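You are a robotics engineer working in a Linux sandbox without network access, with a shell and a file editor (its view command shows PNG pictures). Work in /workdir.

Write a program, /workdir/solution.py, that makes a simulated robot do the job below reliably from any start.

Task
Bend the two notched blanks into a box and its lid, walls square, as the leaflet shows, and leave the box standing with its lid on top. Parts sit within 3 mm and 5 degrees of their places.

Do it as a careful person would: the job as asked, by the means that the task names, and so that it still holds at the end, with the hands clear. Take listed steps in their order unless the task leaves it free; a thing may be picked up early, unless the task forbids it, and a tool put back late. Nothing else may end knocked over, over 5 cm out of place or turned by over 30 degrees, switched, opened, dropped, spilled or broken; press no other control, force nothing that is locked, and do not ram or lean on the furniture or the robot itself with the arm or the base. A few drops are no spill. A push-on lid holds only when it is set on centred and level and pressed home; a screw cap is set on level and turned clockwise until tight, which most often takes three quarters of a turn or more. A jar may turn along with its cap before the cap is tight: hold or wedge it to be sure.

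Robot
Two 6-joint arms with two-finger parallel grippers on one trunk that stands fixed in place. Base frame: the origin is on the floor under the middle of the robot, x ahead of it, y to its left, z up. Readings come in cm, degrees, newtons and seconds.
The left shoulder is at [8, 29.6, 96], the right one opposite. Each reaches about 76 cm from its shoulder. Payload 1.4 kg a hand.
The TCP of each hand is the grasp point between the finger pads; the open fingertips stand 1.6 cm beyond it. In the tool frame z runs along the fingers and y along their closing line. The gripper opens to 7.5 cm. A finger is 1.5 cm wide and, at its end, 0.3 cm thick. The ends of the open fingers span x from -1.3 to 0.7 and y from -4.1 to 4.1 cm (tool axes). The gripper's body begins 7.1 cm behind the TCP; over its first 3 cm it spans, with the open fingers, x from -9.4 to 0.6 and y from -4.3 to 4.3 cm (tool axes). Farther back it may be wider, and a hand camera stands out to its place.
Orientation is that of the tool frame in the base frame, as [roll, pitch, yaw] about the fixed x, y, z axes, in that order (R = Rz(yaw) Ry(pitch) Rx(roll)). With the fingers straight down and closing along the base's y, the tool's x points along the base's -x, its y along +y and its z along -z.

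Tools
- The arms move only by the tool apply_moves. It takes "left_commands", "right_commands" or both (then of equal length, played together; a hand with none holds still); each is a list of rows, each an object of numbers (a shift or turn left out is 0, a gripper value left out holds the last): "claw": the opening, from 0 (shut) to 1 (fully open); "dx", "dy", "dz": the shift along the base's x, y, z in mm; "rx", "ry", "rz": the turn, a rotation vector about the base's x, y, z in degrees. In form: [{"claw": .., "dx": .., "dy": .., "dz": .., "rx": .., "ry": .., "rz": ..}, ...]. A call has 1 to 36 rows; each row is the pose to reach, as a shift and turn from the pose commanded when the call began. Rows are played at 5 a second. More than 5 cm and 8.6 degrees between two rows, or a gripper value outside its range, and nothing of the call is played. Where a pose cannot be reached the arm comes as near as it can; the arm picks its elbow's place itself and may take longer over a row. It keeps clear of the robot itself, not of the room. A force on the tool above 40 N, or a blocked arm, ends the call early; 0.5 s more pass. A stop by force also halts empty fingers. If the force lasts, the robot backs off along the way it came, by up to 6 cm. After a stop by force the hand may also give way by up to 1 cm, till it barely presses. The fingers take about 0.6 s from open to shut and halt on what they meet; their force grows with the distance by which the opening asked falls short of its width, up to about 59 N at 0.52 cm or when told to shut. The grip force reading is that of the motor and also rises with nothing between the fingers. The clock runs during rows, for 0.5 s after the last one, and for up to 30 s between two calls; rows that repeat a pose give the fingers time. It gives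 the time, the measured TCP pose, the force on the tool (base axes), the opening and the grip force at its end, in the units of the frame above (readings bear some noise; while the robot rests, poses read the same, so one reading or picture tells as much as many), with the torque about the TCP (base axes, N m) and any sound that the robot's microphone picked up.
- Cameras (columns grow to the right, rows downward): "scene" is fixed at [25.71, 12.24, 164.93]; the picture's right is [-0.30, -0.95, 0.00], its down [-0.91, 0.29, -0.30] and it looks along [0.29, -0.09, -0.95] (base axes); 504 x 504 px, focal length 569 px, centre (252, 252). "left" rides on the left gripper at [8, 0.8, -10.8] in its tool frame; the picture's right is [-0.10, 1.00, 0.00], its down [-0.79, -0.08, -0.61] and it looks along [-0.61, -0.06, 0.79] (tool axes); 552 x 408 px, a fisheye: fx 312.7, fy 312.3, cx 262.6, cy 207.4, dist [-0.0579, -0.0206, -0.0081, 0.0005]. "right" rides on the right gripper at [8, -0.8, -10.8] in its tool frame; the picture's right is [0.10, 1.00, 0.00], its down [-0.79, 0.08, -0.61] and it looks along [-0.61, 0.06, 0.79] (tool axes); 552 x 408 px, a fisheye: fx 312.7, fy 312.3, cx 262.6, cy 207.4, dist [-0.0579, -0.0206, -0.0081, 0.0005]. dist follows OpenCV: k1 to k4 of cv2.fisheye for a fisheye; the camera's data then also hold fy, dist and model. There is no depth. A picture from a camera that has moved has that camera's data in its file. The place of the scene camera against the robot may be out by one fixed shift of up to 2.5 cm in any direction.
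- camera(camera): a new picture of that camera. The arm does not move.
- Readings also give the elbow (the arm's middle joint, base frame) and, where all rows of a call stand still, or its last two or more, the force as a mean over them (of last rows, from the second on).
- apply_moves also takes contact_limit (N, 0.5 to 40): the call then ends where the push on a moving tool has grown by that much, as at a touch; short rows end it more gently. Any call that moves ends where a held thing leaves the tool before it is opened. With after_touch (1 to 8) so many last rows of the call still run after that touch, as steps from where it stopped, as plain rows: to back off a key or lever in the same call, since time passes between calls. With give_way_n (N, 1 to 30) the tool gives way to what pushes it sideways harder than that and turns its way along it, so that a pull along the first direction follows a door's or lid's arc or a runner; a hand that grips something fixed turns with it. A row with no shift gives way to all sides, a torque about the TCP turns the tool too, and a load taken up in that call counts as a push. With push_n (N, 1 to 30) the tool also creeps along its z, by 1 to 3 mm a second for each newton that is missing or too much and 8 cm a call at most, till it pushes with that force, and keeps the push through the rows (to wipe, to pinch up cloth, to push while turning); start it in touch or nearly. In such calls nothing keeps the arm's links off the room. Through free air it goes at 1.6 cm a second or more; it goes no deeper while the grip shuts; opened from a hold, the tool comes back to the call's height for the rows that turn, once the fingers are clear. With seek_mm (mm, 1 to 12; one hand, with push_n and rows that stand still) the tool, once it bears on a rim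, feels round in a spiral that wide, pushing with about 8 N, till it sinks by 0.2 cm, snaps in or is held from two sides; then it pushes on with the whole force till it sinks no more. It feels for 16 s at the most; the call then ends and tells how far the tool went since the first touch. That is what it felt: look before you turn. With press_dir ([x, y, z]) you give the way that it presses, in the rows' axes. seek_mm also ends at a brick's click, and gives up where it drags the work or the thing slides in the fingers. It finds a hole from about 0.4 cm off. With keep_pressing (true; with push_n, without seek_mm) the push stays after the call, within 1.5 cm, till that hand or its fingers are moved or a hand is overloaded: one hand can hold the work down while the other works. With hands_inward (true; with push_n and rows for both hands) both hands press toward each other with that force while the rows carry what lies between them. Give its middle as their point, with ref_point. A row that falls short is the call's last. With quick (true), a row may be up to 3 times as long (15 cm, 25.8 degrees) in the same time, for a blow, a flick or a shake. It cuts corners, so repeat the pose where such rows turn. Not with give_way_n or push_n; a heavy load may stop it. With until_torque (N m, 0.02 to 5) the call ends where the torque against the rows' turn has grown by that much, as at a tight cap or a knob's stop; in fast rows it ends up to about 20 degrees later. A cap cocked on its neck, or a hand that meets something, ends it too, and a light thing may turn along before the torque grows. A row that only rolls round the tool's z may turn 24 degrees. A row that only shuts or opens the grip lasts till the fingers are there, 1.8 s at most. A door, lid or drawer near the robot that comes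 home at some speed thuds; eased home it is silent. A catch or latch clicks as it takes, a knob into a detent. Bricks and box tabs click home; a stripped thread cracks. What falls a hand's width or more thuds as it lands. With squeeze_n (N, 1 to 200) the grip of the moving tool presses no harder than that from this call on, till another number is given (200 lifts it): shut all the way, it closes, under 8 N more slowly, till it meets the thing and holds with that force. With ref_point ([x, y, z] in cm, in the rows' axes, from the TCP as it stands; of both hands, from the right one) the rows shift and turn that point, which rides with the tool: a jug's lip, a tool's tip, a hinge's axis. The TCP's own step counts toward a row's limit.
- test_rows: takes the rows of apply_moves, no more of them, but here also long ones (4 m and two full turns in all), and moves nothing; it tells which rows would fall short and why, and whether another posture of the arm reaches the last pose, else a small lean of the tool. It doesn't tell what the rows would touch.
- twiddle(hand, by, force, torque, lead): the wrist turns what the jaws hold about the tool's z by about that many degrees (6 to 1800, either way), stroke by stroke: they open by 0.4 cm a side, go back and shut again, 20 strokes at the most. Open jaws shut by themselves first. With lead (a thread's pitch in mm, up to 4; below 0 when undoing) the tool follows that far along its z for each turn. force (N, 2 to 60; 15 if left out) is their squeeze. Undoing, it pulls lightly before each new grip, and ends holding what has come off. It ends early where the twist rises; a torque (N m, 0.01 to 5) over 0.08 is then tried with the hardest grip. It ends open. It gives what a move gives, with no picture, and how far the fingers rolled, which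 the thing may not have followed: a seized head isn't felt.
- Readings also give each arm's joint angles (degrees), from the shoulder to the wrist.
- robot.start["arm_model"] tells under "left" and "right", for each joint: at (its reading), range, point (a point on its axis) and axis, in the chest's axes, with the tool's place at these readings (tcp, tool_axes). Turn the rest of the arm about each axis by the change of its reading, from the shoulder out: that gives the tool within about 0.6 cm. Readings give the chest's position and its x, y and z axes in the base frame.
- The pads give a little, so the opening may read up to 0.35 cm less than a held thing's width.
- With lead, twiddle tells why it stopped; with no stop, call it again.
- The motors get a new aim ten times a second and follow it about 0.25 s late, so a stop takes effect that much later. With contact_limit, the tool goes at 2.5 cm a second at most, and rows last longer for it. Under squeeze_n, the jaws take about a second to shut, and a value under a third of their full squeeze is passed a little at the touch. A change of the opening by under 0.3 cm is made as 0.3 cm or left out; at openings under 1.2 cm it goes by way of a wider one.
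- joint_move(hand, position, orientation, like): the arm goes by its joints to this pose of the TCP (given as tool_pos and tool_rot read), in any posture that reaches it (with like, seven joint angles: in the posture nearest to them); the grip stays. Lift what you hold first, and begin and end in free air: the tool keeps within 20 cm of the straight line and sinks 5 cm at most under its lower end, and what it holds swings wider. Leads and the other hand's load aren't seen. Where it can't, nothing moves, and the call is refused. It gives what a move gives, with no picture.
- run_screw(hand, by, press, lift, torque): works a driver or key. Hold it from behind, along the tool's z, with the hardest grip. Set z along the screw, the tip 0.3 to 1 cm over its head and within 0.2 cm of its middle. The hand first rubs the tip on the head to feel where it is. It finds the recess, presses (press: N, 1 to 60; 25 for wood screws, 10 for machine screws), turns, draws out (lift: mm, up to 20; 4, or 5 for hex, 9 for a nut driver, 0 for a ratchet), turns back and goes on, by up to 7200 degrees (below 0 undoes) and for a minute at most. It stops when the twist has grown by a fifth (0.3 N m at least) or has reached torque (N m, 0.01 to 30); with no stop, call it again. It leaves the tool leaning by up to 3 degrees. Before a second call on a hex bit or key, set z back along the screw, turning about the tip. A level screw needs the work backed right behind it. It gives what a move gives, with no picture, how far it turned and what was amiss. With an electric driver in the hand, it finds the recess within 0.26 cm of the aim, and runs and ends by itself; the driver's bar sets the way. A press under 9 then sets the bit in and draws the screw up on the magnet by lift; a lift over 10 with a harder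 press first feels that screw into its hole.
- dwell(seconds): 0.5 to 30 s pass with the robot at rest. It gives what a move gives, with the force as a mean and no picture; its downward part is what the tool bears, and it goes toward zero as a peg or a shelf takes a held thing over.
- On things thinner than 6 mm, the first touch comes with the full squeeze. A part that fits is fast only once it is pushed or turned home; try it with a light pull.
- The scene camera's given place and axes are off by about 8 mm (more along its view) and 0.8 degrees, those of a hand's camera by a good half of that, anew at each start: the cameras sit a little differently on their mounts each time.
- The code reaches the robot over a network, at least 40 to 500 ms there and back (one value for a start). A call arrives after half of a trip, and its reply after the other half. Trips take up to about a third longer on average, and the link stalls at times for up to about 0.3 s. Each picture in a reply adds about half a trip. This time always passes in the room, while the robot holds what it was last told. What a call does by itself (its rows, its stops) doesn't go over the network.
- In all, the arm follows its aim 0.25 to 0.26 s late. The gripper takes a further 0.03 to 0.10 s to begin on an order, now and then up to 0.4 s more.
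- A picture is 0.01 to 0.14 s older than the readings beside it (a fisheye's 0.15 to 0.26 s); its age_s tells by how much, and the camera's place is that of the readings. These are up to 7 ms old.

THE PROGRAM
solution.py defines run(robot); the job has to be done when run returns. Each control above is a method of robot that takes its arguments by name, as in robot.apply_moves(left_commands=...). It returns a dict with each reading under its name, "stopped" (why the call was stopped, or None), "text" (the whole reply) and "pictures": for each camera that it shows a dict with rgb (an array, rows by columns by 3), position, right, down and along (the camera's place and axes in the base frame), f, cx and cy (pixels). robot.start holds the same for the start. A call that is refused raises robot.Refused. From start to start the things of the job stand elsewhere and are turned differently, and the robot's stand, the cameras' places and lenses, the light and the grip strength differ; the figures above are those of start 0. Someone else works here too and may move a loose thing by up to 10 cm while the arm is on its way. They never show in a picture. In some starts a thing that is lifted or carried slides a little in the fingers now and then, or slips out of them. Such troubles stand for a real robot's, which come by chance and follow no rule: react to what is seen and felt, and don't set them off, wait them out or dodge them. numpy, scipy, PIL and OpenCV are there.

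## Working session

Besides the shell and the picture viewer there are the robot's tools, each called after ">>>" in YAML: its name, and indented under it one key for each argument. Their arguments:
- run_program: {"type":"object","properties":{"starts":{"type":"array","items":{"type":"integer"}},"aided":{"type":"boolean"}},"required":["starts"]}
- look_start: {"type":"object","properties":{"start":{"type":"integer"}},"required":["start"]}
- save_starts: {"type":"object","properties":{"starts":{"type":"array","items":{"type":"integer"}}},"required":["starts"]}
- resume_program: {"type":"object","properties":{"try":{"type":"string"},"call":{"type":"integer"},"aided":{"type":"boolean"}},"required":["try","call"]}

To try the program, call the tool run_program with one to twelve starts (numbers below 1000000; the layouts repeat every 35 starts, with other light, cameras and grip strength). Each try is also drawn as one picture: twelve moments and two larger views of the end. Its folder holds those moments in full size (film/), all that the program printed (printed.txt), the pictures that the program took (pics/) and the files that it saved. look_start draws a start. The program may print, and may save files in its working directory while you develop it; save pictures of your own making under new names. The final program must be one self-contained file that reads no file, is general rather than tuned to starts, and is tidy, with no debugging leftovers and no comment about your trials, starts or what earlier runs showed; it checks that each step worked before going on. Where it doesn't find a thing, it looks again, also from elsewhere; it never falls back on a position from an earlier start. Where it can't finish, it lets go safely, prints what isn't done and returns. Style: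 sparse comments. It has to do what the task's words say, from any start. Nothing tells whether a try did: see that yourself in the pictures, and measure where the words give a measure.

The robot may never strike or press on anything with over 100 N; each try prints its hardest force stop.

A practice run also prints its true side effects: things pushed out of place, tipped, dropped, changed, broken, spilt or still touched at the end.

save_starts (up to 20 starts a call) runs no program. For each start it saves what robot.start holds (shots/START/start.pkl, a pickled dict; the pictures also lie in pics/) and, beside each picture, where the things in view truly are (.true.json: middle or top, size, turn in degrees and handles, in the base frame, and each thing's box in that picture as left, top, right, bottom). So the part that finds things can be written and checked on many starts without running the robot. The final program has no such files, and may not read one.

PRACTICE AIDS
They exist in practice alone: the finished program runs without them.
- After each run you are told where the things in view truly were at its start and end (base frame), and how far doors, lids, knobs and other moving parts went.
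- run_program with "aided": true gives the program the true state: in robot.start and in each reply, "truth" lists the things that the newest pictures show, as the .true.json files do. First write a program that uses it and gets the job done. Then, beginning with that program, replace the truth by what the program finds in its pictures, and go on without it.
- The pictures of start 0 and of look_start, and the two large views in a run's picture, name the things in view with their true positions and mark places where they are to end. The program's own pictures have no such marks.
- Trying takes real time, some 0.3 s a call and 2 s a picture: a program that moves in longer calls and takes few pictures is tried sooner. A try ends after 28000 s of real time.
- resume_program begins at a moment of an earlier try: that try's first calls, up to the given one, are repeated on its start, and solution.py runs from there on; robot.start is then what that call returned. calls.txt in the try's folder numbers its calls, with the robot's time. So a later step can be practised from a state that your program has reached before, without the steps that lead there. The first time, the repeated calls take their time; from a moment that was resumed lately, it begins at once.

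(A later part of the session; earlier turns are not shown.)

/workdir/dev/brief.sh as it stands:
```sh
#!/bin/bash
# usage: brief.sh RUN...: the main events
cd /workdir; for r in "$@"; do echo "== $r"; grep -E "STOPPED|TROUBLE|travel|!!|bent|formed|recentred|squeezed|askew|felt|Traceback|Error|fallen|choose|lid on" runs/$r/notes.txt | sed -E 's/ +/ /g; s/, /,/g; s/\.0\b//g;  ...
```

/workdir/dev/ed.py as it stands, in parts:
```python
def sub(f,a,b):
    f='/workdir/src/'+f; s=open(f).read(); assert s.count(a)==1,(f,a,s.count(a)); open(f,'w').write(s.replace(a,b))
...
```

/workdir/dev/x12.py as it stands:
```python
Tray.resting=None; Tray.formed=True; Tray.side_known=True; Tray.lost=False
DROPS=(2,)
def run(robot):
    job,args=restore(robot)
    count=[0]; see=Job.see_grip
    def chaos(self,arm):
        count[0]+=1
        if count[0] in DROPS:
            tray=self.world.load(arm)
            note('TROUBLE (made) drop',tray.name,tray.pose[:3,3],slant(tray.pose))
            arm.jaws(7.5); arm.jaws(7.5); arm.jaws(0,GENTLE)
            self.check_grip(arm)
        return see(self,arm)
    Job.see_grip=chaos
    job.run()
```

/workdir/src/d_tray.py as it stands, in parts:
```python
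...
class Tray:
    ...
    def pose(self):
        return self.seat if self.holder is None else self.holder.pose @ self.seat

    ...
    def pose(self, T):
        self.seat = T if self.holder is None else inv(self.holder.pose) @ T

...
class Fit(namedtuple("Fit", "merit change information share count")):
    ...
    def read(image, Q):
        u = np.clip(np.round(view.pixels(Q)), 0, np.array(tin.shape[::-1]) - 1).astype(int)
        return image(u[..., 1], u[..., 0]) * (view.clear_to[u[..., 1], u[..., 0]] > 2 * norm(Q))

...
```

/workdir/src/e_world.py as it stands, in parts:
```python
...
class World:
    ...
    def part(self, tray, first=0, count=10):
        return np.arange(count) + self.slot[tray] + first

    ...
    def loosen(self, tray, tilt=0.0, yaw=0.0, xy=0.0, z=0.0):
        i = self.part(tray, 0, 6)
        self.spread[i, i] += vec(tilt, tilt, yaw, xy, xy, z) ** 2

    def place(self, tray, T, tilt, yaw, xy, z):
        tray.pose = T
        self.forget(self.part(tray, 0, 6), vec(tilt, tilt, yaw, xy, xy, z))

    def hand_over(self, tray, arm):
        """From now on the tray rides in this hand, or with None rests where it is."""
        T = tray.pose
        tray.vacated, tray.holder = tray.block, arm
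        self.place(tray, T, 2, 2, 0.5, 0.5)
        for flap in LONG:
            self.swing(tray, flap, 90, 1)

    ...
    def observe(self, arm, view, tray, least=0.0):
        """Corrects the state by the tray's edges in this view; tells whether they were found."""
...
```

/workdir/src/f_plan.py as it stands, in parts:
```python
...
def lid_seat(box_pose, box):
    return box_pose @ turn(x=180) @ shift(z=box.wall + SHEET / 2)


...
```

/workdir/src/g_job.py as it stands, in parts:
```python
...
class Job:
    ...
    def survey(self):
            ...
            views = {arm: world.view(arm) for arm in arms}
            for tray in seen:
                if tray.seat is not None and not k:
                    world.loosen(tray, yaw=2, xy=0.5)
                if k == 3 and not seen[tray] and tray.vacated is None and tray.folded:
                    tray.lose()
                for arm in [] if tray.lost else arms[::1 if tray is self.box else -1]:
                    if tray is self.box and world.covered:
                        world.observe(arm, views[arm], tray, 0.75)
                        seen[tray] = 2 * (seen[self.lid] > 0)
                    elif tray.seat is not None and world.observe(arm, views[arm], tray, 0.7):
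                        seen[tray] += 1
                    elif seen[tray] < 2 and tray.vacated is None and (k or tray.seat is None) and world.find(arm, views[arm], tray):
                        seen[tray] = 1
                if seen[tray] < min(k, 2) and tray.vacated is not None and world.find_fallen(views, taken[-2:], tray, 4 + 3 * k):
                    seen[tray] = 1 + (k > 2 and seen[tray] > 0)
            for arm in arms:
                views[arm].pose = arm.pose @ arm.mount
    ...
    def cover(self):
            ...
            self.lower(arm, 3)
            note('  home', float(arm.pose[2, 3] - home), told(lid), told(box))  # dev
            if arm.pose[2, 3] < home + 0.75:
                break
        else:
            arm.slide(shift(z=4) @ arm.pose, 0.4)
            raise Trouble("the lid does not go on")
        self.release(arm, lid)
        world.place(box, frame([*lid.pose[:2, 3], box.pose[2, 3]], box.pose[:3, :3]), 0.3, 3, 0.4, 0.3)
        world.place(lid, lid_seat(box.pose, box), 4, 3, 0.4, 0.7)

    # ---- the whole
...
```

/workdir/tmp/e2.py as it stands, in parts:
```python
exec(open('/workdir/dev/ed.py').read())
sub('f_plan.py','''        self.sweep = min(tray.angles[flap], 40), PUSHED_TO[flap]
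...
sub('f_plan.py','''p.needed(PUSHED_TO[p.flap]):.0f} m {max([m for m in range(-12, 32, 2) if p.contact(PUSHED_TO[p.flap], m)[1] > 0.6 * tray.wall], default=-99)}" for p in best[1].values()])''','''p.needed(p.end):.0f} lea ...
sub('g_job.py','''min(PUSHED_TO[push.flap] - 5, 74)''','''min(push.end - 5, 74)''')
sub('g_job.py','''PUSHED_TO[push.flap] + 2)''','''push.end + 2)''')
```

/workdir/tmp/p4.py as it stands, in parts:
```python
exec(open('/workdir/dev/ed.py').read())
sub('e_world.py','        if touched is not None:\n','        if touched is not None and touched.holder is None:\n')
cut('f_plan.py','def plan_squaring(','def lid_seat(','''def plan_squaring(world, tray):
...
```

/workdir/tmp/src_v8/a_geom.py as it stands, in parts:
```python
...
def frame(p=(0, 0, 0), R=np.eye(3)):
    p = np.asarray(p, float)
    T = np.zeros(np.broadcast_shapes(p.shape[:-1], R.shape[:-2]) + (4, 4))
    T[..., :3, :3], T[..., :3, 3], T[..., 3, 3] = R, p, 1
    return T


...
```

View /workdir/runs/068_start4/film.png

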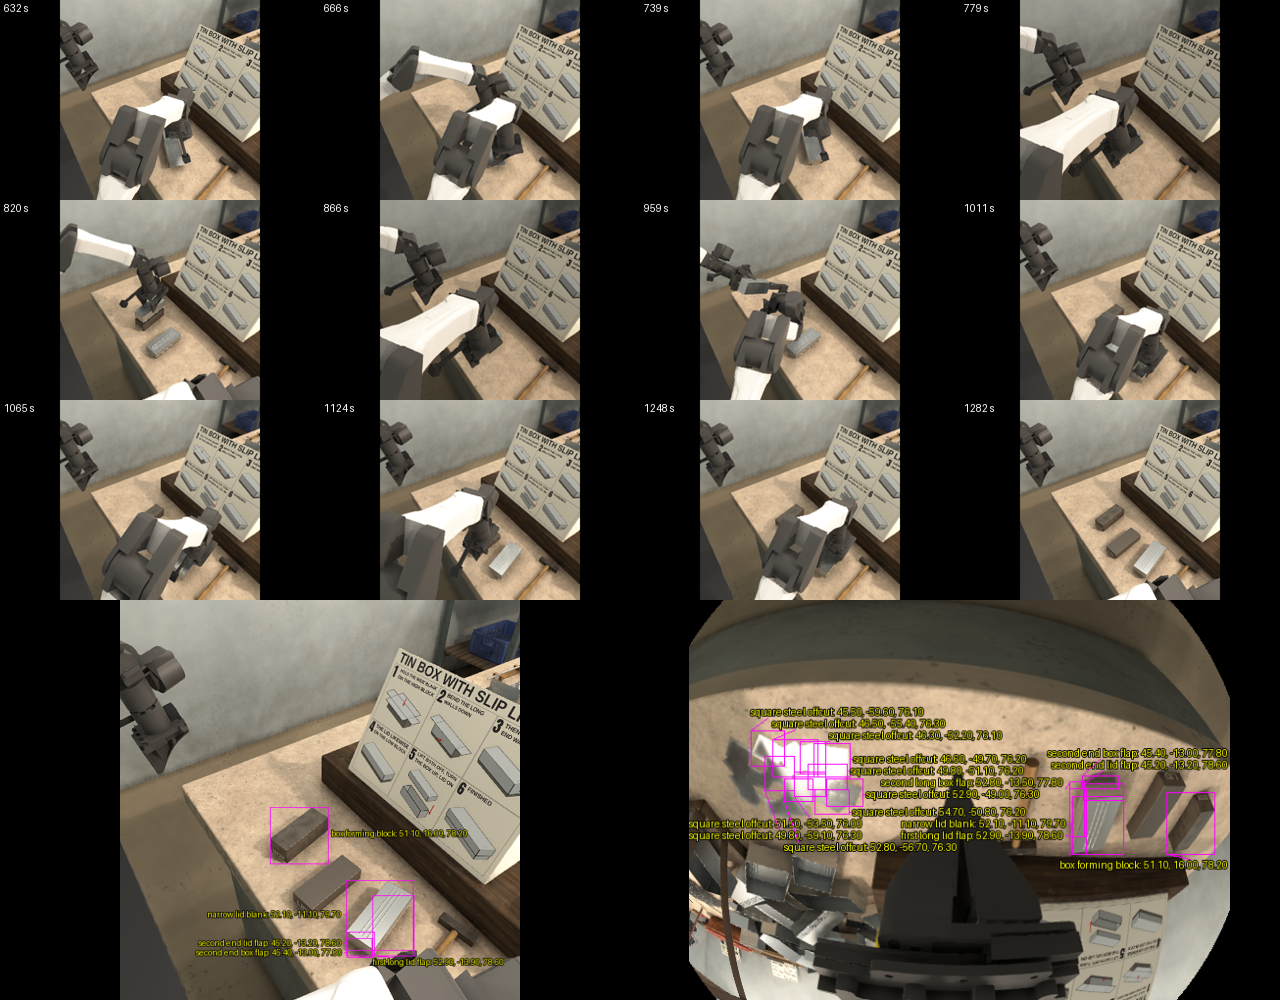

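```bash
cd /workdir; awk -F'[][]' '$2>=104 && $2<=166' runs/068_start4/notes.txt | grep -vE "lift|cheapest" | sed -E 's/ +/ /g; s/, /,/g' | cut -c1-165 | head -60
```

```text
[109] landed [1.56 0.14 6.84] [-0.04 -0.21 -0.18 0.11 -0. -0.72] [90.1 90.8 90.3 93.3] [49.8 -11.7 76.1] 16.0 0 [51.1 16.0 78.2]
[112] see r box 72 147 chi 4 [0.1,0.6,-0.5,-0.0,0.0,-0.6] [90,91,89,91]
[112] set down [ 50.17 -12. 75.38] -165.48 [90.1 90.8 90.3 93.3] [49.8 -11.7 76.0] 16.0 0 [51.1 16.0 78.2]
[114] see r lid 93 200 chi 2 [0.0,0.3,-0.3,0.0,0.0,-0.1] [90,87,90,89]
[119] grasp 589 23.10 [-1.4 -0.99 0.7 ] [- 89.0 91.9 90.8] [48.4 1.1 79.1] 9.0 180 [48.4 1.1 77.5]
[127] see r lid 99 161 chi 1 [0.0,-0.0,-0.4,0.0,-0.1,0.1] [90,90,90,91]
[127] picked 1.70 0.48 [-0.62 -0.09 -1.03] [- 89.3 91.9 90.8] [48.5 1.2 82.9] 9.0 180 [48.4 1.1 77.5]
[129] see r lid 86 137 chi 0 [0.1,0.1,0.2,-0.0,-0.0,0.0] [90,90,90,91]
[130] see r box 95 129 chi 8 [0.3,-0.1,0.1,0.3,-0.1,-0.3] [90,91,89,90]
[130] over [True] 0.10 50.3 -18.8 85.8] 13.0 ] [49.8 -11.7 76.0] 16
[132] see r lid 94 151 chi 0 [0.1,-0.0,-0.0,0.0,0.0,-0.0] [90,90,90,91]
[133] see r box 85 92 chi 4 [-0.1,0.1,-0.2,0.1,0.1,0.1] [90,92,89,90]
[133] over [True,True] 0.09 49.4 -16.3 84.1] 14.0 ] [49.8 -11.7 76.0] 16
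[135] see r lid 95 156 chi 1 [-0.0,-0.5,-0.1,0.1,0.1,-0.1] [90,90,90,91]
[136] see r box 88 78 chi 2 [0.1,-0.0,0.4,-0.0,-0.0,0.1] [90,92,89,89]
[136] over [True,True,True] 0.09 49.5 -13.1 83.6] 14.0 ] [49.8 -11.7 76.0] 16
[139] entry [ 0.04 -0.27 0.1 0.09 -0.02 -0.01] [-0. -0. 0.] 49.6 -13.0 82.2] 14.0 ] [49.8 -11.7 76.0] 16
[140] entry [ 0.05 -0.33 0.14 -0.06 -0.08 0.09] [-2. -1. 1.] 50.5 -12.7 82.4] 14.0 ] [50.3 -11.5 76.0] 16
[142] entry [-0.17 -0.01 -0.27 -0.03 0.02 0.01] [-3. -1. 0.] 51.0 -12.3 81.7] 15.0 ] [50.7 -11.4 76.0] 16
[145] entry [-0.1 0.03 0.02 0.01 -0.01 -0.08] [ 2. 0. -0.] 50.8 -11.4 81.6] 16.0 ] [50.6 -11.0 76.0] 16
[147] entry [ 0.06 -0.11 0.04 0.01 -0.06 0.05] [-0. -0. 0.] 50.5 -10.4 80.9] 16.0 ] [50.6 -10.6 76.0] 16
[155] home 0.08 [- 90.0 91.9 91.0] [50.5 -10.4 79.7] 16.0 180 [48.4 1.1 77.5] [90.1 90.8 90.3 93.3] [50.6 -10.5 76.0] 16.0 0 [51.1 16.0 78.2]
[161] see l box 73 237 chi 4 [-0.5,-0.3,1.3,-0.5,0.4,0.7] [90,92,89,89]
[161] see r box 75 129 chi 18 [-0.2,-0.2,-0.0,-1.1,0.1,1.4] [90,92,89,89]
[161] see r lid 100 91 chi 1 [-1.8,-0.2,0.4,0.1,0.2,-0.6] [90,90,90,90]
[161] see l lid 99 185 chi 3 [1.0,0.3,-0.3,-0.2,-0.3,0.6] [90,90,90,90]
[165] see l box 65 210 chi 12 [0.3,-0.1,0.8,0.6,0.4,-0.6] [90,91,89,89]
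[165] see r box 80 188 chi 4 [-0.2,0.9,-0.1,-0.1,-0.1,-0.1] [90,91,89,89]
[165] see r lid 96 124 chi 7 [0.4,-0.0,0.2,0.1,0.1,0.0] [90,90,90,90]
[165] see l lid 93 174 chi 2 [-0.4,0.1,-0.2,-0.2,-0.2,0.2] [90,90,90,90]
[165] lid on? -1.12 0.40 [- 90.0 91.9 91.0] [50.5 -10.4 79.7] 16.0 180 [48.4 1.1 77.5]
[165] TROUBLE the lid is not down on the box [- - 90.3 93.3] - - - [51.1 16.0 78.2] | [- 90.0 91.9 91.0] [50.5 -10.4 79.7] 16.0 180 [48.4 1.1 77.5]
```

```bash
cd /workdir; awk -F'[][]' '$2>=176 && $2<=224' runs/068_start4/notes.txt | grep -vE "lift|cheapest" | sed -E 's/ +/ /g; s/, /,/g' | cut -c1-150 | head -32
```

```text
[178] see r lid 92 126 chi 2 [0.0,-0.4,0.3,0.0,-0.1,-0.1] [89,90,90,89]
[185] grasp 589 20.90 [-1.84 -0.83 -0.09] [- 90.1 91.9 91.0] [50.6 -10.4 79.8] 16.0 180 [48.4 1.1 77.5]
[193] see r lid 92 143 chi 1 [0.6,-0.3,-0.0,0.1,-0.0,0.1] [89,90,90,90]
[193] picked 1.56 0.64 [ 0.65 0.72 -1.23] [- 90.2 91.9 91.1] [50.6 -10.5 83.5] 16.0 180 [48.4 1.1 77.5]
[195] see r lid 83 130 chi 1 [-0.2,0.6,-0.3,-0.1,0.0,0.1] [89,90,90,90]
[196] see r box 70 111 chi 31 [0.5,-0.6,1.8,0.7,0.5,-0.2] [90,91,89,89]
[196] over [True] 0.12 46.2 -3.8 86.8] 18.0 1 ] [50.6 -10.5 76.0] 16
[198] see r lid 79 126 chi 1 [0.7,0.4,0.4,0.0,-0.0,0.0] [90,90,90,89]
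[199] see r box 56 64 chi 1 [-0.2,0.2,-0.1,-0.0,-0.0,0.0] [90,91,89,89]
[199] over [True,False] 0.23 47.1 -6.5 85.1] 20.0 1 50.6 -10.5 76.0] 16.0 
[201] see r lid 93 146 chi 0 [-0.6,-0.3,-0.4,-0.0,0.0,-0.0] [90,91,90,89]
[202] see r box 98 52 chi 2 [-0.0,0.0,-0.2,0.2,-0.1,0.0] [90,91,89,89]
[202] over [True,False,True] 0.16 49.0 -9.1 84.8] 19.0 1 - - [51.1 16.0 78.2]
[204] entry [ 0.13 -0.07 -0.19 0.01 -0.1 -0.08] [-4. -2. -0.] 49.2 -9.2 83.2] 20.0 1 - - [51.1 16.0 78.2]
[205] entry [ 0.27 -0.35 -0.49 0.02 -0.02 0.09] [-4. -2. -0.] 50.3 -8.9 83.3] 19.0 1 - - [51.1 16.0 78.2]
[206] entry [ 0.23 -0.25 -0.07 0.05 -0.03 0.1 ] [-3. -2. -0.] 50.9 -9.0 82.7] 19.0 1 - - [51.1 16.0 78.2]
[209] entry [ 0.08 -0.1 0.01 0.01 0.03 0.03] [2. 1. 0.] 51.2 -9.9 82.7] 18.0 1 - - [51.1 16.0 78.2]
[210] entry [ 0.32 -0.1 -0.39 -0.09 0.08 -0.06] [5. 2. 2.] 51.4 -10.8 81.8] 17.0 - - [51.1 16.0 78.2]
[214] home 1.19 [- 90.7 91.9 91.2] [51.4 -10.9 81.8] 17.0 180 [48.4 1.1 77.5] [- 90.8 90.3 93.3] - - - [51.1 16.0 78.2]
[217] home 1.19 [- 90.7 91.9 91.2] [51.8 -10.8 81.8] 19.0 180 [48.4 1.1 77.5] [- 90.8 90.3 93.3] - - - [51.1 16.0 78.2]
[219] home 1.20 [- 90.7 91.9 91.2] [51.7 -10.7 81.8] 18.0 180 [48.4 1.1 77.5] [- 90.8 90.3 93.3] - - - [51.1 16.0 78.2]
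[221] home 1.18 [- 90.8 91.9 91.3] [51.6 -10.8 81.8] 19.0 180 [48.4 1.1 77.5] [- 90.8 90.3 93.3] - - - [51.1 16.0 78.2]
[223] home 1.17 [- 90.8 91.9 91.3] [51.6 -10.8 81.8] 18.0 180 [48.4 1.1 77.5] [- 90.8 90.3 93.3] - - - [51.1 16.0 78.2]
[224] TROUBLE the lid does not go on [- 90.8 90.3 93.3] - - - [51.1 16.0 78.2] | [- 90.8 91.9 91.3] [51.6 -10.8 85.4] 18.0 180 [48.4 1.1 77.5]
```

```bash
cd /workdir; python3 - <<'E'
exec(open('/workdir/dev/ed.py').read())
sub('e_world.py','''    def hand_over(self, tray, arm):''','''    def close_box(self):
        """The lid should now sit on the box, which it has drawn along; the two share their errors."""
        box, lid = self.trays
        box.pose = frame([*lid.pose[:2, 3], box.pose[2, 3]], box.pose[:3, :3])
        lid.pose = lid_seat(box.pose, box)
        self.loosen(box, yaw=3, xy=0.4)
        self.spread[self.part(lid, 0, 6), :] = self.spread[self.part(box, 0, 6), :]
        self.spread[:, self.part(lid, 0, 6)] = self.spread[:, self.part(box, 0, 6)]
        self.loosen(lid, 4, 1, 0.2, 0.7)

    def hand_over(self, tray, arm):''')
sub('g_job.py','''        world.place(box, frame([*lid.pose[:2, 3], box.pose[2, 3]], box.pose[:3, :3]), 0.3, 3, 0.4, 0.3)
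        world.place(lid, lid_seat(box.pose, box), 4, 3, 0.4, 0.7)
''','''        world.close_box()
''')
sub('g_job.py','''                        world.observe(arm, views[arm], tray, 0.75)
''','')
E
sed -i 's/^DROPS=.*/DROPS=(1,7)/' dev/x12.py; dev/build.sh dev/x12.py 044_start4 424 assemble
```

```text
(no output)
```

>>> resume_program:
  try: "044_start4"
  call: 424
  aided: true

```text
start 4: the program ran to its end; ended at 2660 s after 797 calls; force stops 0; side effects: none; picture: runs/069_start4/film.png
truly, at the start (base frame, cm): 
truly, at the end (base frame, cm): wide box blank middle [60.1, 9.7, 76.0], turned -2.0 degrees; narrow lid blank middle [43.0, 46.0, 76.0], turned 31.0 degrees; second end lid flap middle [36.9, 42.2, 77.1], turned to 92.0 degrees (shut 0.0, open 90.0); second long lid flap middle [44.5, 43.5, 77.1], turned to 91.3 degrees (shut 0.0, open 90.0); first long lid flap middle [41.5, 48.4, 77.1], turned to 91.7 degrees (shut 0.0, open 90.0); square steel offcut middle [46.6, -49.7, 76.2], turned 174.0 degrees; square steel offcut middle [46.3, -52.2, 76.1], turned 104.0 degrees; first end lid flap middle [49.2, 49.7, 77.1], turned to 90.2 degrees (shut 0.0, open 90.0); square steel offcut middle [49.8, -51.1, 76.2], turned 148.0 degrees; square steel offcut middle [46.5, -55.4, 76.3], turned 118.0 degrees; square steel offcut middle [52.9, -49.0, 76.3], turned 160.0 degrees; square steel offcut middle [51.5, -53.5, 76.0], turned 111.0 degrees; box forming block middle [51.1, 16.0, 78.2], turned 13.0 degrees; square steel offcut middle [45.5, -59.6, 76.1], turned 143.0 degrees; square steel offcut middle [54.7, -50.8, 76.2], turned 137.0 degrees; square steel offcut middle [49.8, -59.1, 76.3], turned 154.0 degrees
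truly, parts that move: first long lid flap turns from 0 (shut) to 90 (open) degrees: 90.8 at the start, 90.8 to 91.7 on the way, 91.7 at the end; second long lid flap turns from 0 (shut) to 90 (open) degrees: 88.9 at the start, 88.9 to 91.3 on the way, 91.3 at the end; second end lid flap turns from 0 (shut) to 90 (open) degrees: 92.1 at the start, 92 to 92.1 on the way, 92 at the end; first long box flap turns from 0 (shut) to 90 (open) degrees: 92.8 at the start, 92.5 to 92.8 on the way, 92.5 at the end; second end box flap turns from 0 (shut) to 90 (open) degrees: 90.4 at the start, 90.3 to 91.3 on the way, 91.1 at the end; second long box flap turns from 0 (shut) to 90 (open) degrees: 88.9 at the start, 88.9 to 88.9 on the way, 88.9 at the end; first end lid flap turns from 0 (shut) to 90 (open) degrees: 90 at the start, 90 to 90.2 on the way, 90.2 at the end; first end box flap turns from 0 (shut) to 90 (open) degrees: 91 at the start, 91 to 91 on the way, 91 at the end
Looking again: the box slipped in the left hand.
Looking again: no clear way to push the box free.
Looking again: the box slipped in the right hand.
Looking again: lost sight of the box.
Looking again: the box does not lie flat and free.
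Looking again: the box does not lie flat and free.
Looking again: the box does not lie flat and free.
Looking again: the box does not lie flat and free.
Looking again: the box does not lie flat and free.
Looking again: the box does not lie flat and free.
Not done: the lid is not seen to be on the standing box
```

```bash
cd /workdir; r=$(ls runs | tail -1); W=170 dev/brief.sh $r | head -40; grep -E "shoved" runs/$r/notes.txt | cut -c1-120| head -30
```

```text
== 069_start4
[8] lid on? -5.2 0.3 [- 88.9 92.1 90.8] [48.4 1.2 79.2] 9 178 [48.4 1.1 77.5]
[28] TROUBLE (made) drop box [52.3 15.5 85.9] 0.1
[33] TROUBLE the box slipped in the left hand [- 88.9 90.4 92.5] [54.5 8.3 76] 4 0 [51.1 16 78.2] | [90 88.9 92.1 90.8] [48.4 1.1 79] 9 180 [48.4 1.1 77.5]
[43] fallen? 15.4 [55.4 8. 77.5] 2 4
[43] choose [146. 185.]
[47] lid on? -0.6 0.3 [- 88.9 92.1 90.8] [48.4 1.1 79] 9 180 [48.4 1.1 77.5]
[63] fallen? 8.1 [48.9 1.6 79. ] 9 45
[63] fallen? 7.8 [60.4 8.5 77.8] 3 3
[63] fallen? 6.3 [48.8 0.8 79. ] 7 14
[63] choose [138. 162. 44. 41. 122. 158.]
[67] TROUBLE no clear way to push the box free [- - 90.5 92.5] [59.6 8.8 76] 4 0 [51.1 16 78.2] | [- 88.9 92.1 90.8] [48.4 1.1 79] 9 180 [48.4 1.1 77.5]
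[77] lid on? -1.2 0.2 [- 88.9 92.1 90.8] [48.4 1.1 79] 9 180 [48.4 1.1 77.5]
[113] fallen? 15.3 [48.1 27.2 78.4] 16 4
[113] choose [318. 336.]
[130] felt box False [91 88.9 90.5 92.5] [59.6 8.8 76] 4 0 [51.1 16 78.2]
[165] choose [26. 0. 0. 26. 39. 0. 0. 0. 0. 0. 33.]
[167] TROUBLE (made) drop box [ 49.8 -11.9 78.5] 0.3
[172] TROUBLE the box slipped in the right hand [- - - 92.5] [59.6 8.8 76] 4 0 [51.1 16 78.2] | [90 90.6 92.1 91.4] [50.1 -11.2 76] -164 0 [48.4 1.1 77.5]
[182] fallen? 23.3 [48.8 -9.4 77.5] -164 3
[182] fallen? 22.2 [ 49.2 -11.5 77.5] -166 1
[182] choose [286. 325. 281. 298.]
[182] fallen? 8.6 [57.6 52.2 79.3] -1 67
[182] fallen? 8.0 [60. 8.4 78.3] 4 6
[182] fallen? 7.4 [57.9 8.4 79. ] 0 56
[182] fallen? 7.3 [59.8 8.9 78.2] 6 8
[182] fallen? 7.2 [59.7 8.5 78.2] -3 18
[182] fallen? 7.0 [59.8 8.9 77.8] 13 9
[182] fallen? 6.8 [59.2 8.8 78.9] -1 55
[182] fallen? 6.8 [58.7 7.8 78.7] 1 85
[182] fallen? 6.8 [59.5 8.3 78. ] -4 9
[182] fallen? 6.5 [61.1 47.6 81.2] 17 66
[182] fallen? 6.4 [61.1 47.6 78.9] -4 23
[182] fallen? 6.3 [59.1 7.3 78.9] 7 22
[182] fallen? 6.2 [59.9 9.4 78.2] 10 20
[182] fallen? 6.2 [61.2 47.2 78.8] 2 26
[182] fallen? 6.1 [59.6 52. 79.1] 11 81
[182] fallen? 6.1 [60.2 51.8 77.9] -20 21
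[182] fallen? 6.0 [55.8 51.7 79.1] 14 35
[182] fallen? 6.0 [55.2 50.5 79.9] -14 69
[53]   shoved left [ 5.99  0.33 -0.  ] [- 88.9 90.5 92.5] [59.6 8.8 76.0] 4.0 0 [51.1 16.0 78.2]
[287]   shoved left [ 6.   -0.05 -0.  ] [- - 91.1 92.5] [59.9 8.8 76.0] 3.0 0 [51.1 16.0 78.2]
[306]   shoved left [ 6.    0.12 -0.  ] [- - 91.1 92.5] [59.9 8.9 76.0] 2.0 0 [51.1 16.0 78.2]
[325]   shoved left [ 6.    0.12 -0.  ] [- - 91.1 92.5] [60.0 9.0 76.0] 1.0 0 [51.1 16.0 78.2]
[345]   shoved left [ 5.99 -0.32 -0.  ] [- - 91.1 92.5] [60.1 9.1 76.0] -1.0 0 [51.1 16.0 78.2]
[375]   shoved left [ 5.99 -0.33  0.  ] [- - 91.1 92.5] [60.0 9.2 76.0] -2.0 0 [51.1 16.0 78.2]
[394]   shoved left [ 5.94 -0.82 -0.  ] [- - 91.1 92.5] [60.1 9.2 76.0] -1.0 0 [51.1 16.0 78.2]
[413]   shoved left [ 5.98 -0.45 -0.  ] [- - 91.1 92.5] [60.1 9.2 76.0] -1.0 0 [51.1 16.0 78.2]
[432]   shoved left [ 5.94 -0.81 -0.  ] [- - 91.1 92.5] [60.1 9.2 76.0] -1.0 0 [51.1 16.0 78.2]
[461]   shoved left [ 5.99 -0.27 -0.  ] [- - 91.1 92.5] [60.0 9.2 76.0] -2.0 0 [51.1 16.0 78.2]
[481]   shoved left [ 5.97 -0.63 -0.  ] [- - 91.1 92.5] [60.0 9.3 76.0] -2.0 0 [51.1 16.0 78.2]
[500]   shoved left [ 5.98 -0.53 -0.  ] [- - 91.1 92.5] [60.0 9.3 76.0] -2.0 0 [51.1 16.0 78.2]
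[519]   shoved left [ 5.97 -0.58 -0.  ] [- - 91.1 92.5] [60.0 9.4 76.0] -2.0 0 [51.1 16.0 78.2]
[549]   shoved left [ 5.99 -0.41 -0.  ] [- 88.9 91.1 92.5] [60.0 9.4 76.0] -2.0 0 [51.1 16.0 78.2]
[568]   shoved left [ 5.98 -0.47 -0.  ] [- - 91.1 92.5] [60.0 9.4 76.0] -2.0 0 [51.1 16.0 78.2]
[587]   shoved left [ 5.96 -0.7  -0.  ] [- - 91.1 92.5] [60.1 9.4 76.0] -2.0 0 [51.1 16.0 78.2]
[606]   shoved left [ 5.98 -0.44 -0.  ] [- - 91.1 92.5] [60.1 9.5 76.0] -2.0 0 [51.1 16.0 78.2]
[637]   shoved left [ 5.99 -0.4  -0.  ] [- 88.9 91.1 92.5] [60.0 9.5 76.0] -2.0 0 [51.1 16.0 78.2]
[656]   shoved left [ 5.97 -0.6  -0.  ] [- - 91.1 92.5] [60.1 9.5 76.0] -2.0 0 [51.1 16.0 78.2]
[675]   shoved left [ 5.98 -0.5  -0.  ] [- - 91.1 92.5] [60.1 9.5 76.0] -2.0 0 [51.1 16.0 78.2]
[694]   shoved left [ 5.98 -0.49 -0.  ] [- 88.9 91.1 92.5] [60.1 9.6 76.0] -2.0 0 [51.1 16.0 78.2]
[723]   shoved left [ 5.99 -0.39 -0.  ] [- 88.9 91.1 92.5] [60.1 9.6 76.0] -2.0 0 [51.1 16.0 78.2]
[742]   shoved left [ 5.99 -0.39 -0.  ] [- - 91.1 92.5] [60.1 9.6 76.0] -2.0 0 [51.1 16.0 78.2]
[762]   shoved left [ 5.98 -0.44 -0.  ] [- - 91.1 92.5] [60.1 9.6 76.0] -2.0 0 [51.1 16.0 78.2]
[781]   shoved left [ 5.99 -0.31 -0.  ] [- - 91.1 92.5] [60.1 9.7 76.0] -2.0 0 [51.1 16.0 78.2]
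```

View /workdir/runs/069_start4/film.png

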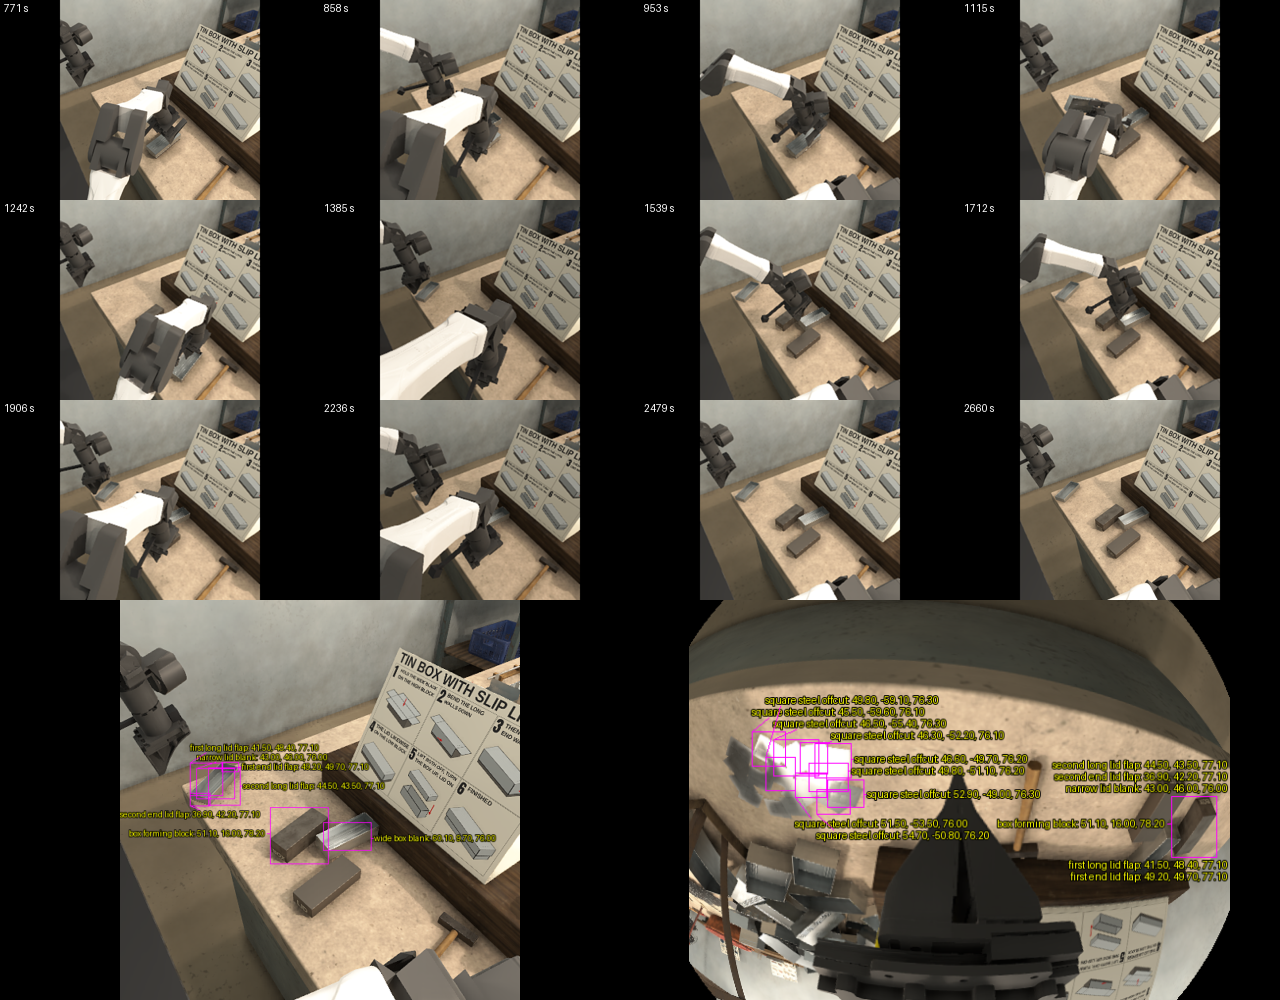

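```bash
cd /workdir; awk -F'[][]' '$2>=28 && $2<=118' runs/069_start4/notes.txt | grep -vE "lift|see . lid" | sed -E 's/ +/ /g; s/, /,/g' | cut -c1-125 | head -60
```

```text
[28] TROUBLE (made) drop box [52.3 15.55 85.98] 0.15
[33] TROUBLE the box slipped in the left hand [- 88.9 90.4 92.5] [54.5 8.3 76.0] 4.0 0 [51.1 16.0 78.2] | [90.0 88.9 92.1 90.
[43] fallen? 15.47 [55.4 8. 77.5] 2 4
[43] choose [146. 185.]
[43] see l box 100 71 chi 1 [-2.1,-0.1,2.2,-0.1,-0.0,0.4] [90,89,89,90]
[43] see r box 100 121 chi 2 [-0.2,0.2,-1.0,-0.1,-0.1,-0.3] [90,89,89,90]
[47] see l box 81 68 chi 3 [-0.2,0.3,-0.4,-0.0,0.2,-0.3] [90,88,89,89]
[47] see r box 93 101 chi 3 [0.0,0.0,-0.3,0.2,-0.3,-0.2] [90,88,89,89]
[47] box [55.36 8.15 75.78] 3.19 [90. 88. 89. 89.]
[47] lid [49.09 1.06 78.7 ] 7.87 [90. 87. 90. 89.]
[47] lid on? -0.68 0.31 [- 88.9 92.1 90.8] [48.4 1.1 79.0] 9.0 180 [48.4 1.1 77.5]
[47] cheapest push the box free 16.85
[53] shoved left [ 5.99 0.33 -0. ] [- 88.9 90.5 92.5] [59.6 8.8 76.0] 4.0 0 [51.1 16.0 78.2]
[63] fallen? 8.18 [48.9 1.6 79. ] 9 45
[63] fallen? 7.84 [60.4 8.5 77.8] 3 3
[63] fallen? 6.30 [48.8 0.8 79. ] 7 14
[63] choose [138. 162. 44. 41. 122. 158.]
[63] see l box 75 132 chi 12 [14.5,4.2,-1.9,-1.0,0.1,-0.7] [90,88,89,89]
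[63] see r box 55 109 chi 3 [-0.3,0.5,-0.6,-0.0,-0.5,-0.2] [90,88,89,89]
[67] see l box 72 139 chi 2 [0.7,0.3,0.2,0.1,0.2,-0.4] [90,88,89,89]
[67] see r box 56 116 chi 12 [-0.5,-0.4,-0.6,0.7,-0.7,-0.5] [90,88,89,88]
[67] cheapest tip the box over 10.16
[67] TROUBLE no clear way to push the box free [- - 90.5 92.5] [59.6 8.8 76.0] 4.0 0 [51.1 16.0 78.2] | [- 88.9 92.1 90.8] [4
[73] see l box 51 131 chi 1 [-0.1,0.0,-0.5,-0.2,-0.4,-0.0] [90,88,89,89]
[73] see r box 73 159 chi 9 [0.3,0.4,1.0,0.5,-0.2,-0.6] [90,89,89,89]
[77] box [48.43 2.69 76.51] 8.32 [91. 89. 89. 89.]
[77] lid [49.14 1.03 78.82] 7.69 [89. 88. 90. 89.]
[77] lid on? -1.29 0.29 [- 88.9 92.1 90.8] [48.4 1.1 79.0] 9.0 180 [48.4 1.1 77.5]
[77] cheapest set the lid down 3.82
[85] grasp 589 20.70 [-1.35 0.67 -0.17] [- 89.0 92.1 90.8] [48.4 1.1 79.2] 9.0 180 [48.4 1.1 77.5]
[93] picked 1.88 0.44 [ 2.05 -1.65 -1.19] [- 89.3 92.0 90.9] [48.5 1.0 83.0] 9.0 180 [48.4 1.1 77.5]
[93] cheapest set the lid down 3.29
[102] landed [-2.56 -0.95 6.64] [-0.12 0.28 0.29 0.01 -0.03 0.01] [- 89.7 92.0 91.1] [48.8 28.0 78.2] 17.0 180 [48.4 1.1 77.5
[105] set down [50.08 27.91 78.11] 15.02 [- 89.7 92.0 91.1] [48.8 28.0 78.2] 17.0 180 [48.4 1.1 77.5]
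[109] see l box 58 149 chi 2 [0.2,-0.1,-0.7,-0.3,-0.0,0.2] [90,89,89,88]
[109] see r box 37 96 chi 7 [-0.4,0.6,1.8,-0.1,0.3,-0.5] [91,89,89,88]
[113] see l box 64 121 chi 1 [0.1,0.2,-1.2,-0.1,-0.3,-0.1] [91,89,89,89]
[113] see r box 56 106 chi 3 [-0.2,-0.1,-1.6,0.3,0.1,-0.3] [90,89,89,88]
[113] fallen? 15.35 [48.1 27.2 78.4] 16 4
[113] choose [318. 336.]
[113] see l box 86 202 chi 7 [0.6,-2.8,-0.8,1.2,0.4,-1.2] [91,89,89,89]
[113] see r box 81 226 chi 12 [0.0,-1.0,-0.2,0.4,-0.4,-0.5] [90,89,89,88]
[117] cheapest reach the box 5.19
[117] cheapest reach the box 0.78
[117] cheapest reach the box 0.78
```

```bash
cd /workdir; sed -n 1,75p src/c_vision.py; sed -n 120,290p src/d_tray.py
```

```text
# ---------------------------------------------------------------- pictures

class View:
    """A picture with its lens; `pose` takes camera axes to the frame of the readings."""

    def __init__(self, picture):
        self.data = picture
        u, _, vt = np.linalg.svd(np.stack([picture[k] for k in ("right", "down", "along")], 1))
        self.pose = frame(picture["position"], u @ vt)
        rgb = picture["rgb"].astype("f4")
        self.grey = cv2.GaussianBlur(rgb.mean(2), (0, 0), 0.5)
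        self.warmth = cv2.GaussianBlur(np.log((rgb[..., 0] + 8) / (rgb[..., 2] + 8)), (0, 0), 0.9)
        self.clear_to = np.full(self.grey.shape, 255, "u1")  # how far each pixel sees, in half centimetres
        if picture.get("model") == "fisheye":
            v, u = np.indices(self.grey.shape)
            self.clear_to[np.hypot(u - picture["cx"], v - picture["cy"]) > 0.88 * picture["f"]] = 0

    def pixels(self, Q):
        d = self.data
        x, y, z = Q[..., 0], Q[..., 1], Q[..., 2]
        if d.get("model") == "fisheye":
            r = np.hypot(x, y) + 1e-12
            t = np.minimum(np.arctan2(r, z), 1.35)
            k, t2 = d["dist"], t * t
            s = t * (1 + t2 * (k[0] + t2 * (k[1] + t2 * (k[2] + t2 * k[3])))) / r
        else:
            s = 1 / np.maximum(z, 1e-3)
        return np.stack([d["cx"] + d["f"] * s * x, d["cy"] + d.get("fy", d["f"]) * s * y], -1)

    def project(self, P):
        return self.pixels(apply(inv(self.pose), P))

    def normals(self, Q, along):
        u = self.pixels(Q)
        d = unit(self.pixels(Q + 0.01 * along) - u)
        return u, np.c_[-d[:, 1], d[:, 0]]

    def hide(self, pieces, grow):
        """Marks what lies behind these convex pieces, given in camera axes, as not to be used."""
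        for Q in pieces:
            Q = Q[Q[:, 2] > 0.5]
            if len(Q) > 2:
                hull, mask = cv2.convexHull(np.round(self.pixels(Q)).astype("i4")), np.full_like(self.clear_to, 255)
                cv2.fillPoly(mask, [hull], int(2 * norm(Q).min()))
                cv2.polylines(mask, [hull], True, int(2 * norm(Q).min()), 2 * grow + 1)
                self.clear_to = np.minimum(self.clear_to, mask)

    def shows(self, u, distance=120):
        return sample(self.clear_to, u, 0, 0) > 2 * distance + 1


def sample(image, u, order=1, outside=None):
    mode = dict(mode="nearest") if outside is None else dict(cval=outside)
    return map_coordinates(image, [u[..., 1], u[..., 0]], order=order, **mode)


def peaks(strength, steps):
    """Place and height of each row's highest value, to a fraction of a step."""
    i, k = np.arange(len(strength)), np.clip(strength.argmax(1), 1, len(steps) - 2)
    a, b, c = strength[i, k - 1], strength[i, k], strength[i, k + 1]
    part = np.clip(0.5 * (a - c) / (np.minimum(a - 2 * b + c, 0) - 1e-9), -1, 1)
    return steps[k] + part * (steps[1] - steps[0]), b


def slopes(f, n, h=1e-3):
    r = f(np.zeros(n))
    return r, np.stack([(f(h * e) - r) / h for e in np.eye(n)], 1)


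# ---------------------------------------------------------------- the gripper's shape

FRONT, TIP = 0.62, 1.5

    fold, side = (kind == 2)[:, None], (np.abs(kind) == 1)[:, None]
    Q = apply(X, tray.points(angles))
    sight = unit(-Q) @ X[:3, :3]
    along = np.where(side, way, HINGE[i])
    outward = np.where(fold, unit(face + UP), np.where(side, kind[:, None] * HINGE[i], way))
    across = np.cross(along, sight)
    across *= np.sign((across * outward).sum(1))[:, None]
    extra = SHEET / 2 * np.where(fold, face + UP, face * np.sign((face * across).sum(1))[:, None])
    Q = Q + extra @ X[:3, :3].T
    u, n = view.normals(Q, along @ X[:3, :3].T)
    n *= np.sign(((view.pixels(Q + 0.01 * across @ X[:3, :3].T) - u) * n).sum(1))[:, None]
    seen = view.shows(u, norm(Q)) & (np.abs((along * sight).sum(1)) < 0.93)
    seen &= ~side[:, 0] | (not tray.folded) | (angles[i] < 80) | (np.maximum((sight * face).sum(1), (sight * outward).sum(1)) > 0.05)
    seen &= (kind != 2) | ((angles[i] > 25) & (np.maximum(sight[:, 2], (sight * face).sum(1)) > 0.05))
    seen &= (kind != 0) | tray.folded | ((sight * face).sum(1) > 0.15)  # seen edge on, a rim is mistaken for its fold
    seen &= ~blocked(Q, placed(X, tray.plates(angles)), -0.02) & ~blocked(Q, placed(inv(view.pose), others), 0.1)
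    return np.flatnonzero(seen), extra[seen], u[seen], n[seen]


def edge_strength(view, u, n, steps):
    """How strongly brightness and colour change at each step along the normals."""
    line = u[:, None] + n[:, None] * np.r_[steps[0] - 0.5, steps, steps[-1] + 0.5][:, None]
    grey, warmth = sample(view.grey, line), sample(view.warmth, line)
    light = np.abs(grey[:, 2:] - grey[:, :-2]) / (grey.mean(1, keepdims=True) + 25)
    return light + np.maximum(warmth[:, 2:] - warmth[:, :-2], 0)


def misses(view, tray, T, angles, edges):
    """How the samples move along their normals as the tray's pose and angles change."""
    index, extra, u, n = edges

    def across(d):
        Q = apply(inv(view.pose) @ nudge(T, d), tray.points(angles + d[6:])[index] + extra)
        return (view.pixels(Q) * n).sum(1)

    return slopes(across, 10)[1]


def rough_fits(view, tray, spread, others):
    """Changes of pose and angles, drawn from their spread, that lay many samples on edges."""
    edges = visible_edges(view, tray, tray.pose, tray.angles, others)
    if len(edges[0]) < 25:
        return []
    J, root = misses(view, tray, tray.pose, tray.angles, edges), np.linalg.cholesky(spread)
    steps, rng, fits = np.arange(-60, 60.1, 0.5), np.random.default_rng(0), []
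    strength = np.minimum(edge_strength(view, edges[2], edges[3], steps), 0.15).astype("f4")
    wide = np.sqrt(((J @ root) ** 2).sum(1).mean())
    for blur in (0.6, 0.25):
        z = 1.3 * rng.standard_normal((600, 10))
        for shrink in (1, 0.6, 0.35, 0.2, 0.1):
            width = 2 * max(1, blur * shrink * wide)
            soft = cv2.GaussianBlur(cv2.dilate(strength, np.ones((1, 2 * int(width / 2) + 1))), (0, 1), width / 2)
            at = np.clip(np.round(z @ (J @ root).T * 2).astype(int) + 120, 0, 240)
            best = z[np.argsort((z * z).sum(1) * 0.0005 - soft[np.arange(len(J)), at].mean(1))[:15]]
            z = np.vstack([best, np.repeat(best, 39, 0) + 0.5 * shrink * rng.standard_normal((585, 10))])
        fits.append(root @ z[0])
    return fits


def swung_flaps(view, tray, x, doubt, others):
    """The change x with each doubtful flap swung to where its edges show best."""
    x, steps = x.copy(), np.arange(-1.5, 1.6, 0.5)
    for flap in np.flatnonzero(doubt > 4):
        scores = {}
        for angle in range(0, 94, 3):
            x[6 + flap] = change = angle - tray.angles[flap]
            if abs(change) < 4 * doubt[flap]:
                index, _, u, n = visible_edges(view, tray, nudge(tray.pose, x), tray.angles + x[6:], others)
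                own = (tray.flap[index] == flap) & (tray.kind[index] != 2)
                strength = edge_strength(view, u[own], n[own], steps).max(1)
                scores[change] = (np.minimum(strength / 0.05, 2) - 1).sum() - 0.5 * (change / doubt[flap]) ** 2
        x[6 + flap] = max(scores, key=scores.get, default=0)
    return x


class Fit(namedtuple("Fit", "merit change information share count")):
    """A change of pose and angles, the picture's information about it, and the share and number
    of the visible samples that found an edge."""

    def __gt__(self, other):
        return self.merit > other.merit


def fit_tray(view, tray, spread, others, x, reaches=(7, 5, 4, 3, 2, 2, 1.5)):
    """Lays the tray's edges on the picture's, beginning with the change x."""
    prior = inv(spread)
    for reach in reaches:
        pose, angles = nudge(tray.pose, x), tray.angles + x[6:]
        edges = index, _, u, n = visible_edges(view, tray, pose, angles, others)
        if len(index) < 25:
            return Fit(0.0, x, np.zeros((10, 10)), 0.0, 0)
        steps = np.arange(-reach - 0.5, reach + 0.51, 0.5)
        close = (tray.edge[index, None] == tray.edge[index]) & (np.abs(index[:, None] - index) <= 2)
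        strength = close @ edge_strength(view, u, n, steps) / close.sum(1, keepdims=True)
        inner = (tray.kind[index, None] == 2) & (steps < -0.7) & (reach < 3)  # a fold shows as two edges; the outer one counts
        off, height = peaks(np.sqrt(strength) * np.exp(-0.25 * (steps / (reach + 1)) ** 2 - 0.5 * inner), steps)
        clear = (height > 0.17) & (np.abs(off) < reach + 0.2)
        trust = clear * np.minimum(height / 0.3, 1) ** 2
        # Samples on one edge share their errors, so a long edge counts for less than its length.
        trust = trust / (0.15 + 0.08 * np.bincount(tray.edge[index], trust, 16)[tray.edge[index]])
        J, d = misses(view, tray, pose, angles, edges), np.zeros(10)
        for scale in (0.6, 0.35, 0.25, 0.25):
            w = trust / (1 + ((J @ d - off) / max(scale * reach, 0.5)) ** 2)
            information = J.T @ (J * w[:, None])
            d = np.linalg.solve(information + prior, J.T @ (w * off) - prior @ x)
        x = x + d
    found = clear & (np.abs(J @ d - off) < 0.9)
    return Fit(found.sum() * found.mean() ** 2 - 0.5 * x @ prior @ x, x, information, found.mean(), int(found.sum()))


def search(view, tray, height):
    """Likely places of the tray's top outline at this height, anywhere on the near part of the bench."""
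    cell = 0.3
    X, Y = np.meshgrid(np.arange(12, 78, cell), np.arange(-52, 52, cell), indexing="ij")
    u = view.project(np.stack([X, Y, X * 0 + height], -1))
    usable = cv2.erode(view.shows(u).astype("u1"), np.ones((5, 5), "u1"))
    light, warmth = (np.gradient(cv2.GaussianBlur(sample(m, u), (0, 0), 1.0)) for m in (np.log(view.grey + 20), view.warmth))
    outline = (tray.kind == 2) == (tray.angles[tray.flap] > 30)
    P = tray.points(tray.angles)[outline]
    normal = np.where((np.abs(tray.kind) == 1)[:, None], tray.kind[:, None] * HINGE[tray.flap], OUTWARD[tray.flap])[outline]
    best = []
    for yaw in range(-90, 90, 4):
        R, score = rot((0, 0, yaw)), 0
        for out in OUTWARD:
            a, b, _ = R @ out
            edge = (np.minimum(np.abs(a * light[0] + b * light[1]) / 0.06, 1)
                    + np.clip((a * warmth[0] + b * warmth[1]) / 0.025, -1, 1)) / 2
            kernel = np.zeros((81, 81), "f4")
            np.add.at(kernel, tuple(np.round(P[normal @ out > 0.5] @ R.T / cell).astype(int).T[:2] + 40), 1 / len(P))
            score = score + cv2.filter2D(np.where(usable, edge, 0.2).astype("f4"), -1, kernel, borderType=cv2.BORDER_CONSTANT)
        k = np.unravel_index(score.argmax(), score.shape)
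        best.append((float(score[k]), shift(X[k], Y[k], height) @ turn(z=yaw)))
    poses = []
    for score, T in sorted(best, key=lambda b: -b[0]):
        if score > 0.3 and all(np.linalg.norm(between(T, other)[3:]) > 2 for other in poses):
            poses.append(T)
    return poses[:3]


def edge_maps(view, reach):
    """For eight directions, how surely an edge of that direction passes near each pixel."""
    light, warmth = (np.stack(np.gradient(m)[::-1], -1) for m in (cv2.GaussianBlur(np.log(view.grey + 20), (0, 0), 0.8), view.warmth))
    steps = [np.abs(light @ n) / 0.03 + np.abs(warmth @ n) / 0.025 for n in turn(z=22.5 * np.arange(8))[:, :2, 1]]
    disc = cv2.getStructuringElement(cv2.MORPH_ELLIPSE, (2 * reach + 1,) * 2)
    edges = [np.clip(steps[k] - 2 * steps[k - 4] - 0.3, 0, 1).astype("f4") for k in range(8)]
    maps = np.stack([cv2.GaussianBlur(cv2.dilate(cv2.blur(edge, (3, 3)), disc), (0, 0), 0.3 + reach / 2) for edge in edges])
    return maps - 0.2 - 0.04 * reach


def rate_outlines(view, maps, tin, half, T):
    """How well the view bears out a tin cuboid with these half sides at each pose."""
    X = inv(view.pose) @ T
    eye, score = inv(X)[:, :3, 3], 0

    def read(image, Q):
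        u = np.clip(np.round(view.pixels(Q)), 0, np.array(tin.shape[::-1]) - 1).astype(int)
        return image(u[..., 1], u[..., 0]) * (view.clear_to[u[..., 1], u[..., 0]] > 2 * norm(Q))

    for a, b, c in ((0, 1, 2), (1, 2, 0), (2, 0, 1)):
        for s, t in ((1, 1), (1, -1), (-1, 1), (-1, -1)):
            seen = (s * eye[:, b] > half[b]) | (t * eye[:, c] > half[c])
            n = int(half[a]) + 1
            P = np.eye(3)[[a, b, c]].T @ np.broadcast_arrays((2 * np.arange(n) + 1) / n - 1, s, t)
            Q = apply(X, P.T * half)
            d = np.diff(view.pixels(Q[:, [0, -1]]), axis=1)
            k = np.round(np.arctan2(d[..., 1], d[..., 0]) * 8 / np.pi).astype(int) % 8
            score = score + seen * read(lambda v, u: maps[k, v, u], Q).sum(1)
    top = apply(T, np.outer(np.linspace(-0.8, 0.8, 5), (half[0], 0, 0))) + 0.6 * UP * (np.abs(T[:, 2, 1:3]) @ half[1:])[:, None, None]
    return score + 2 * read(lambda v, u: tin[v, u], apply(inv(view.pose), top)).sum(1)
```

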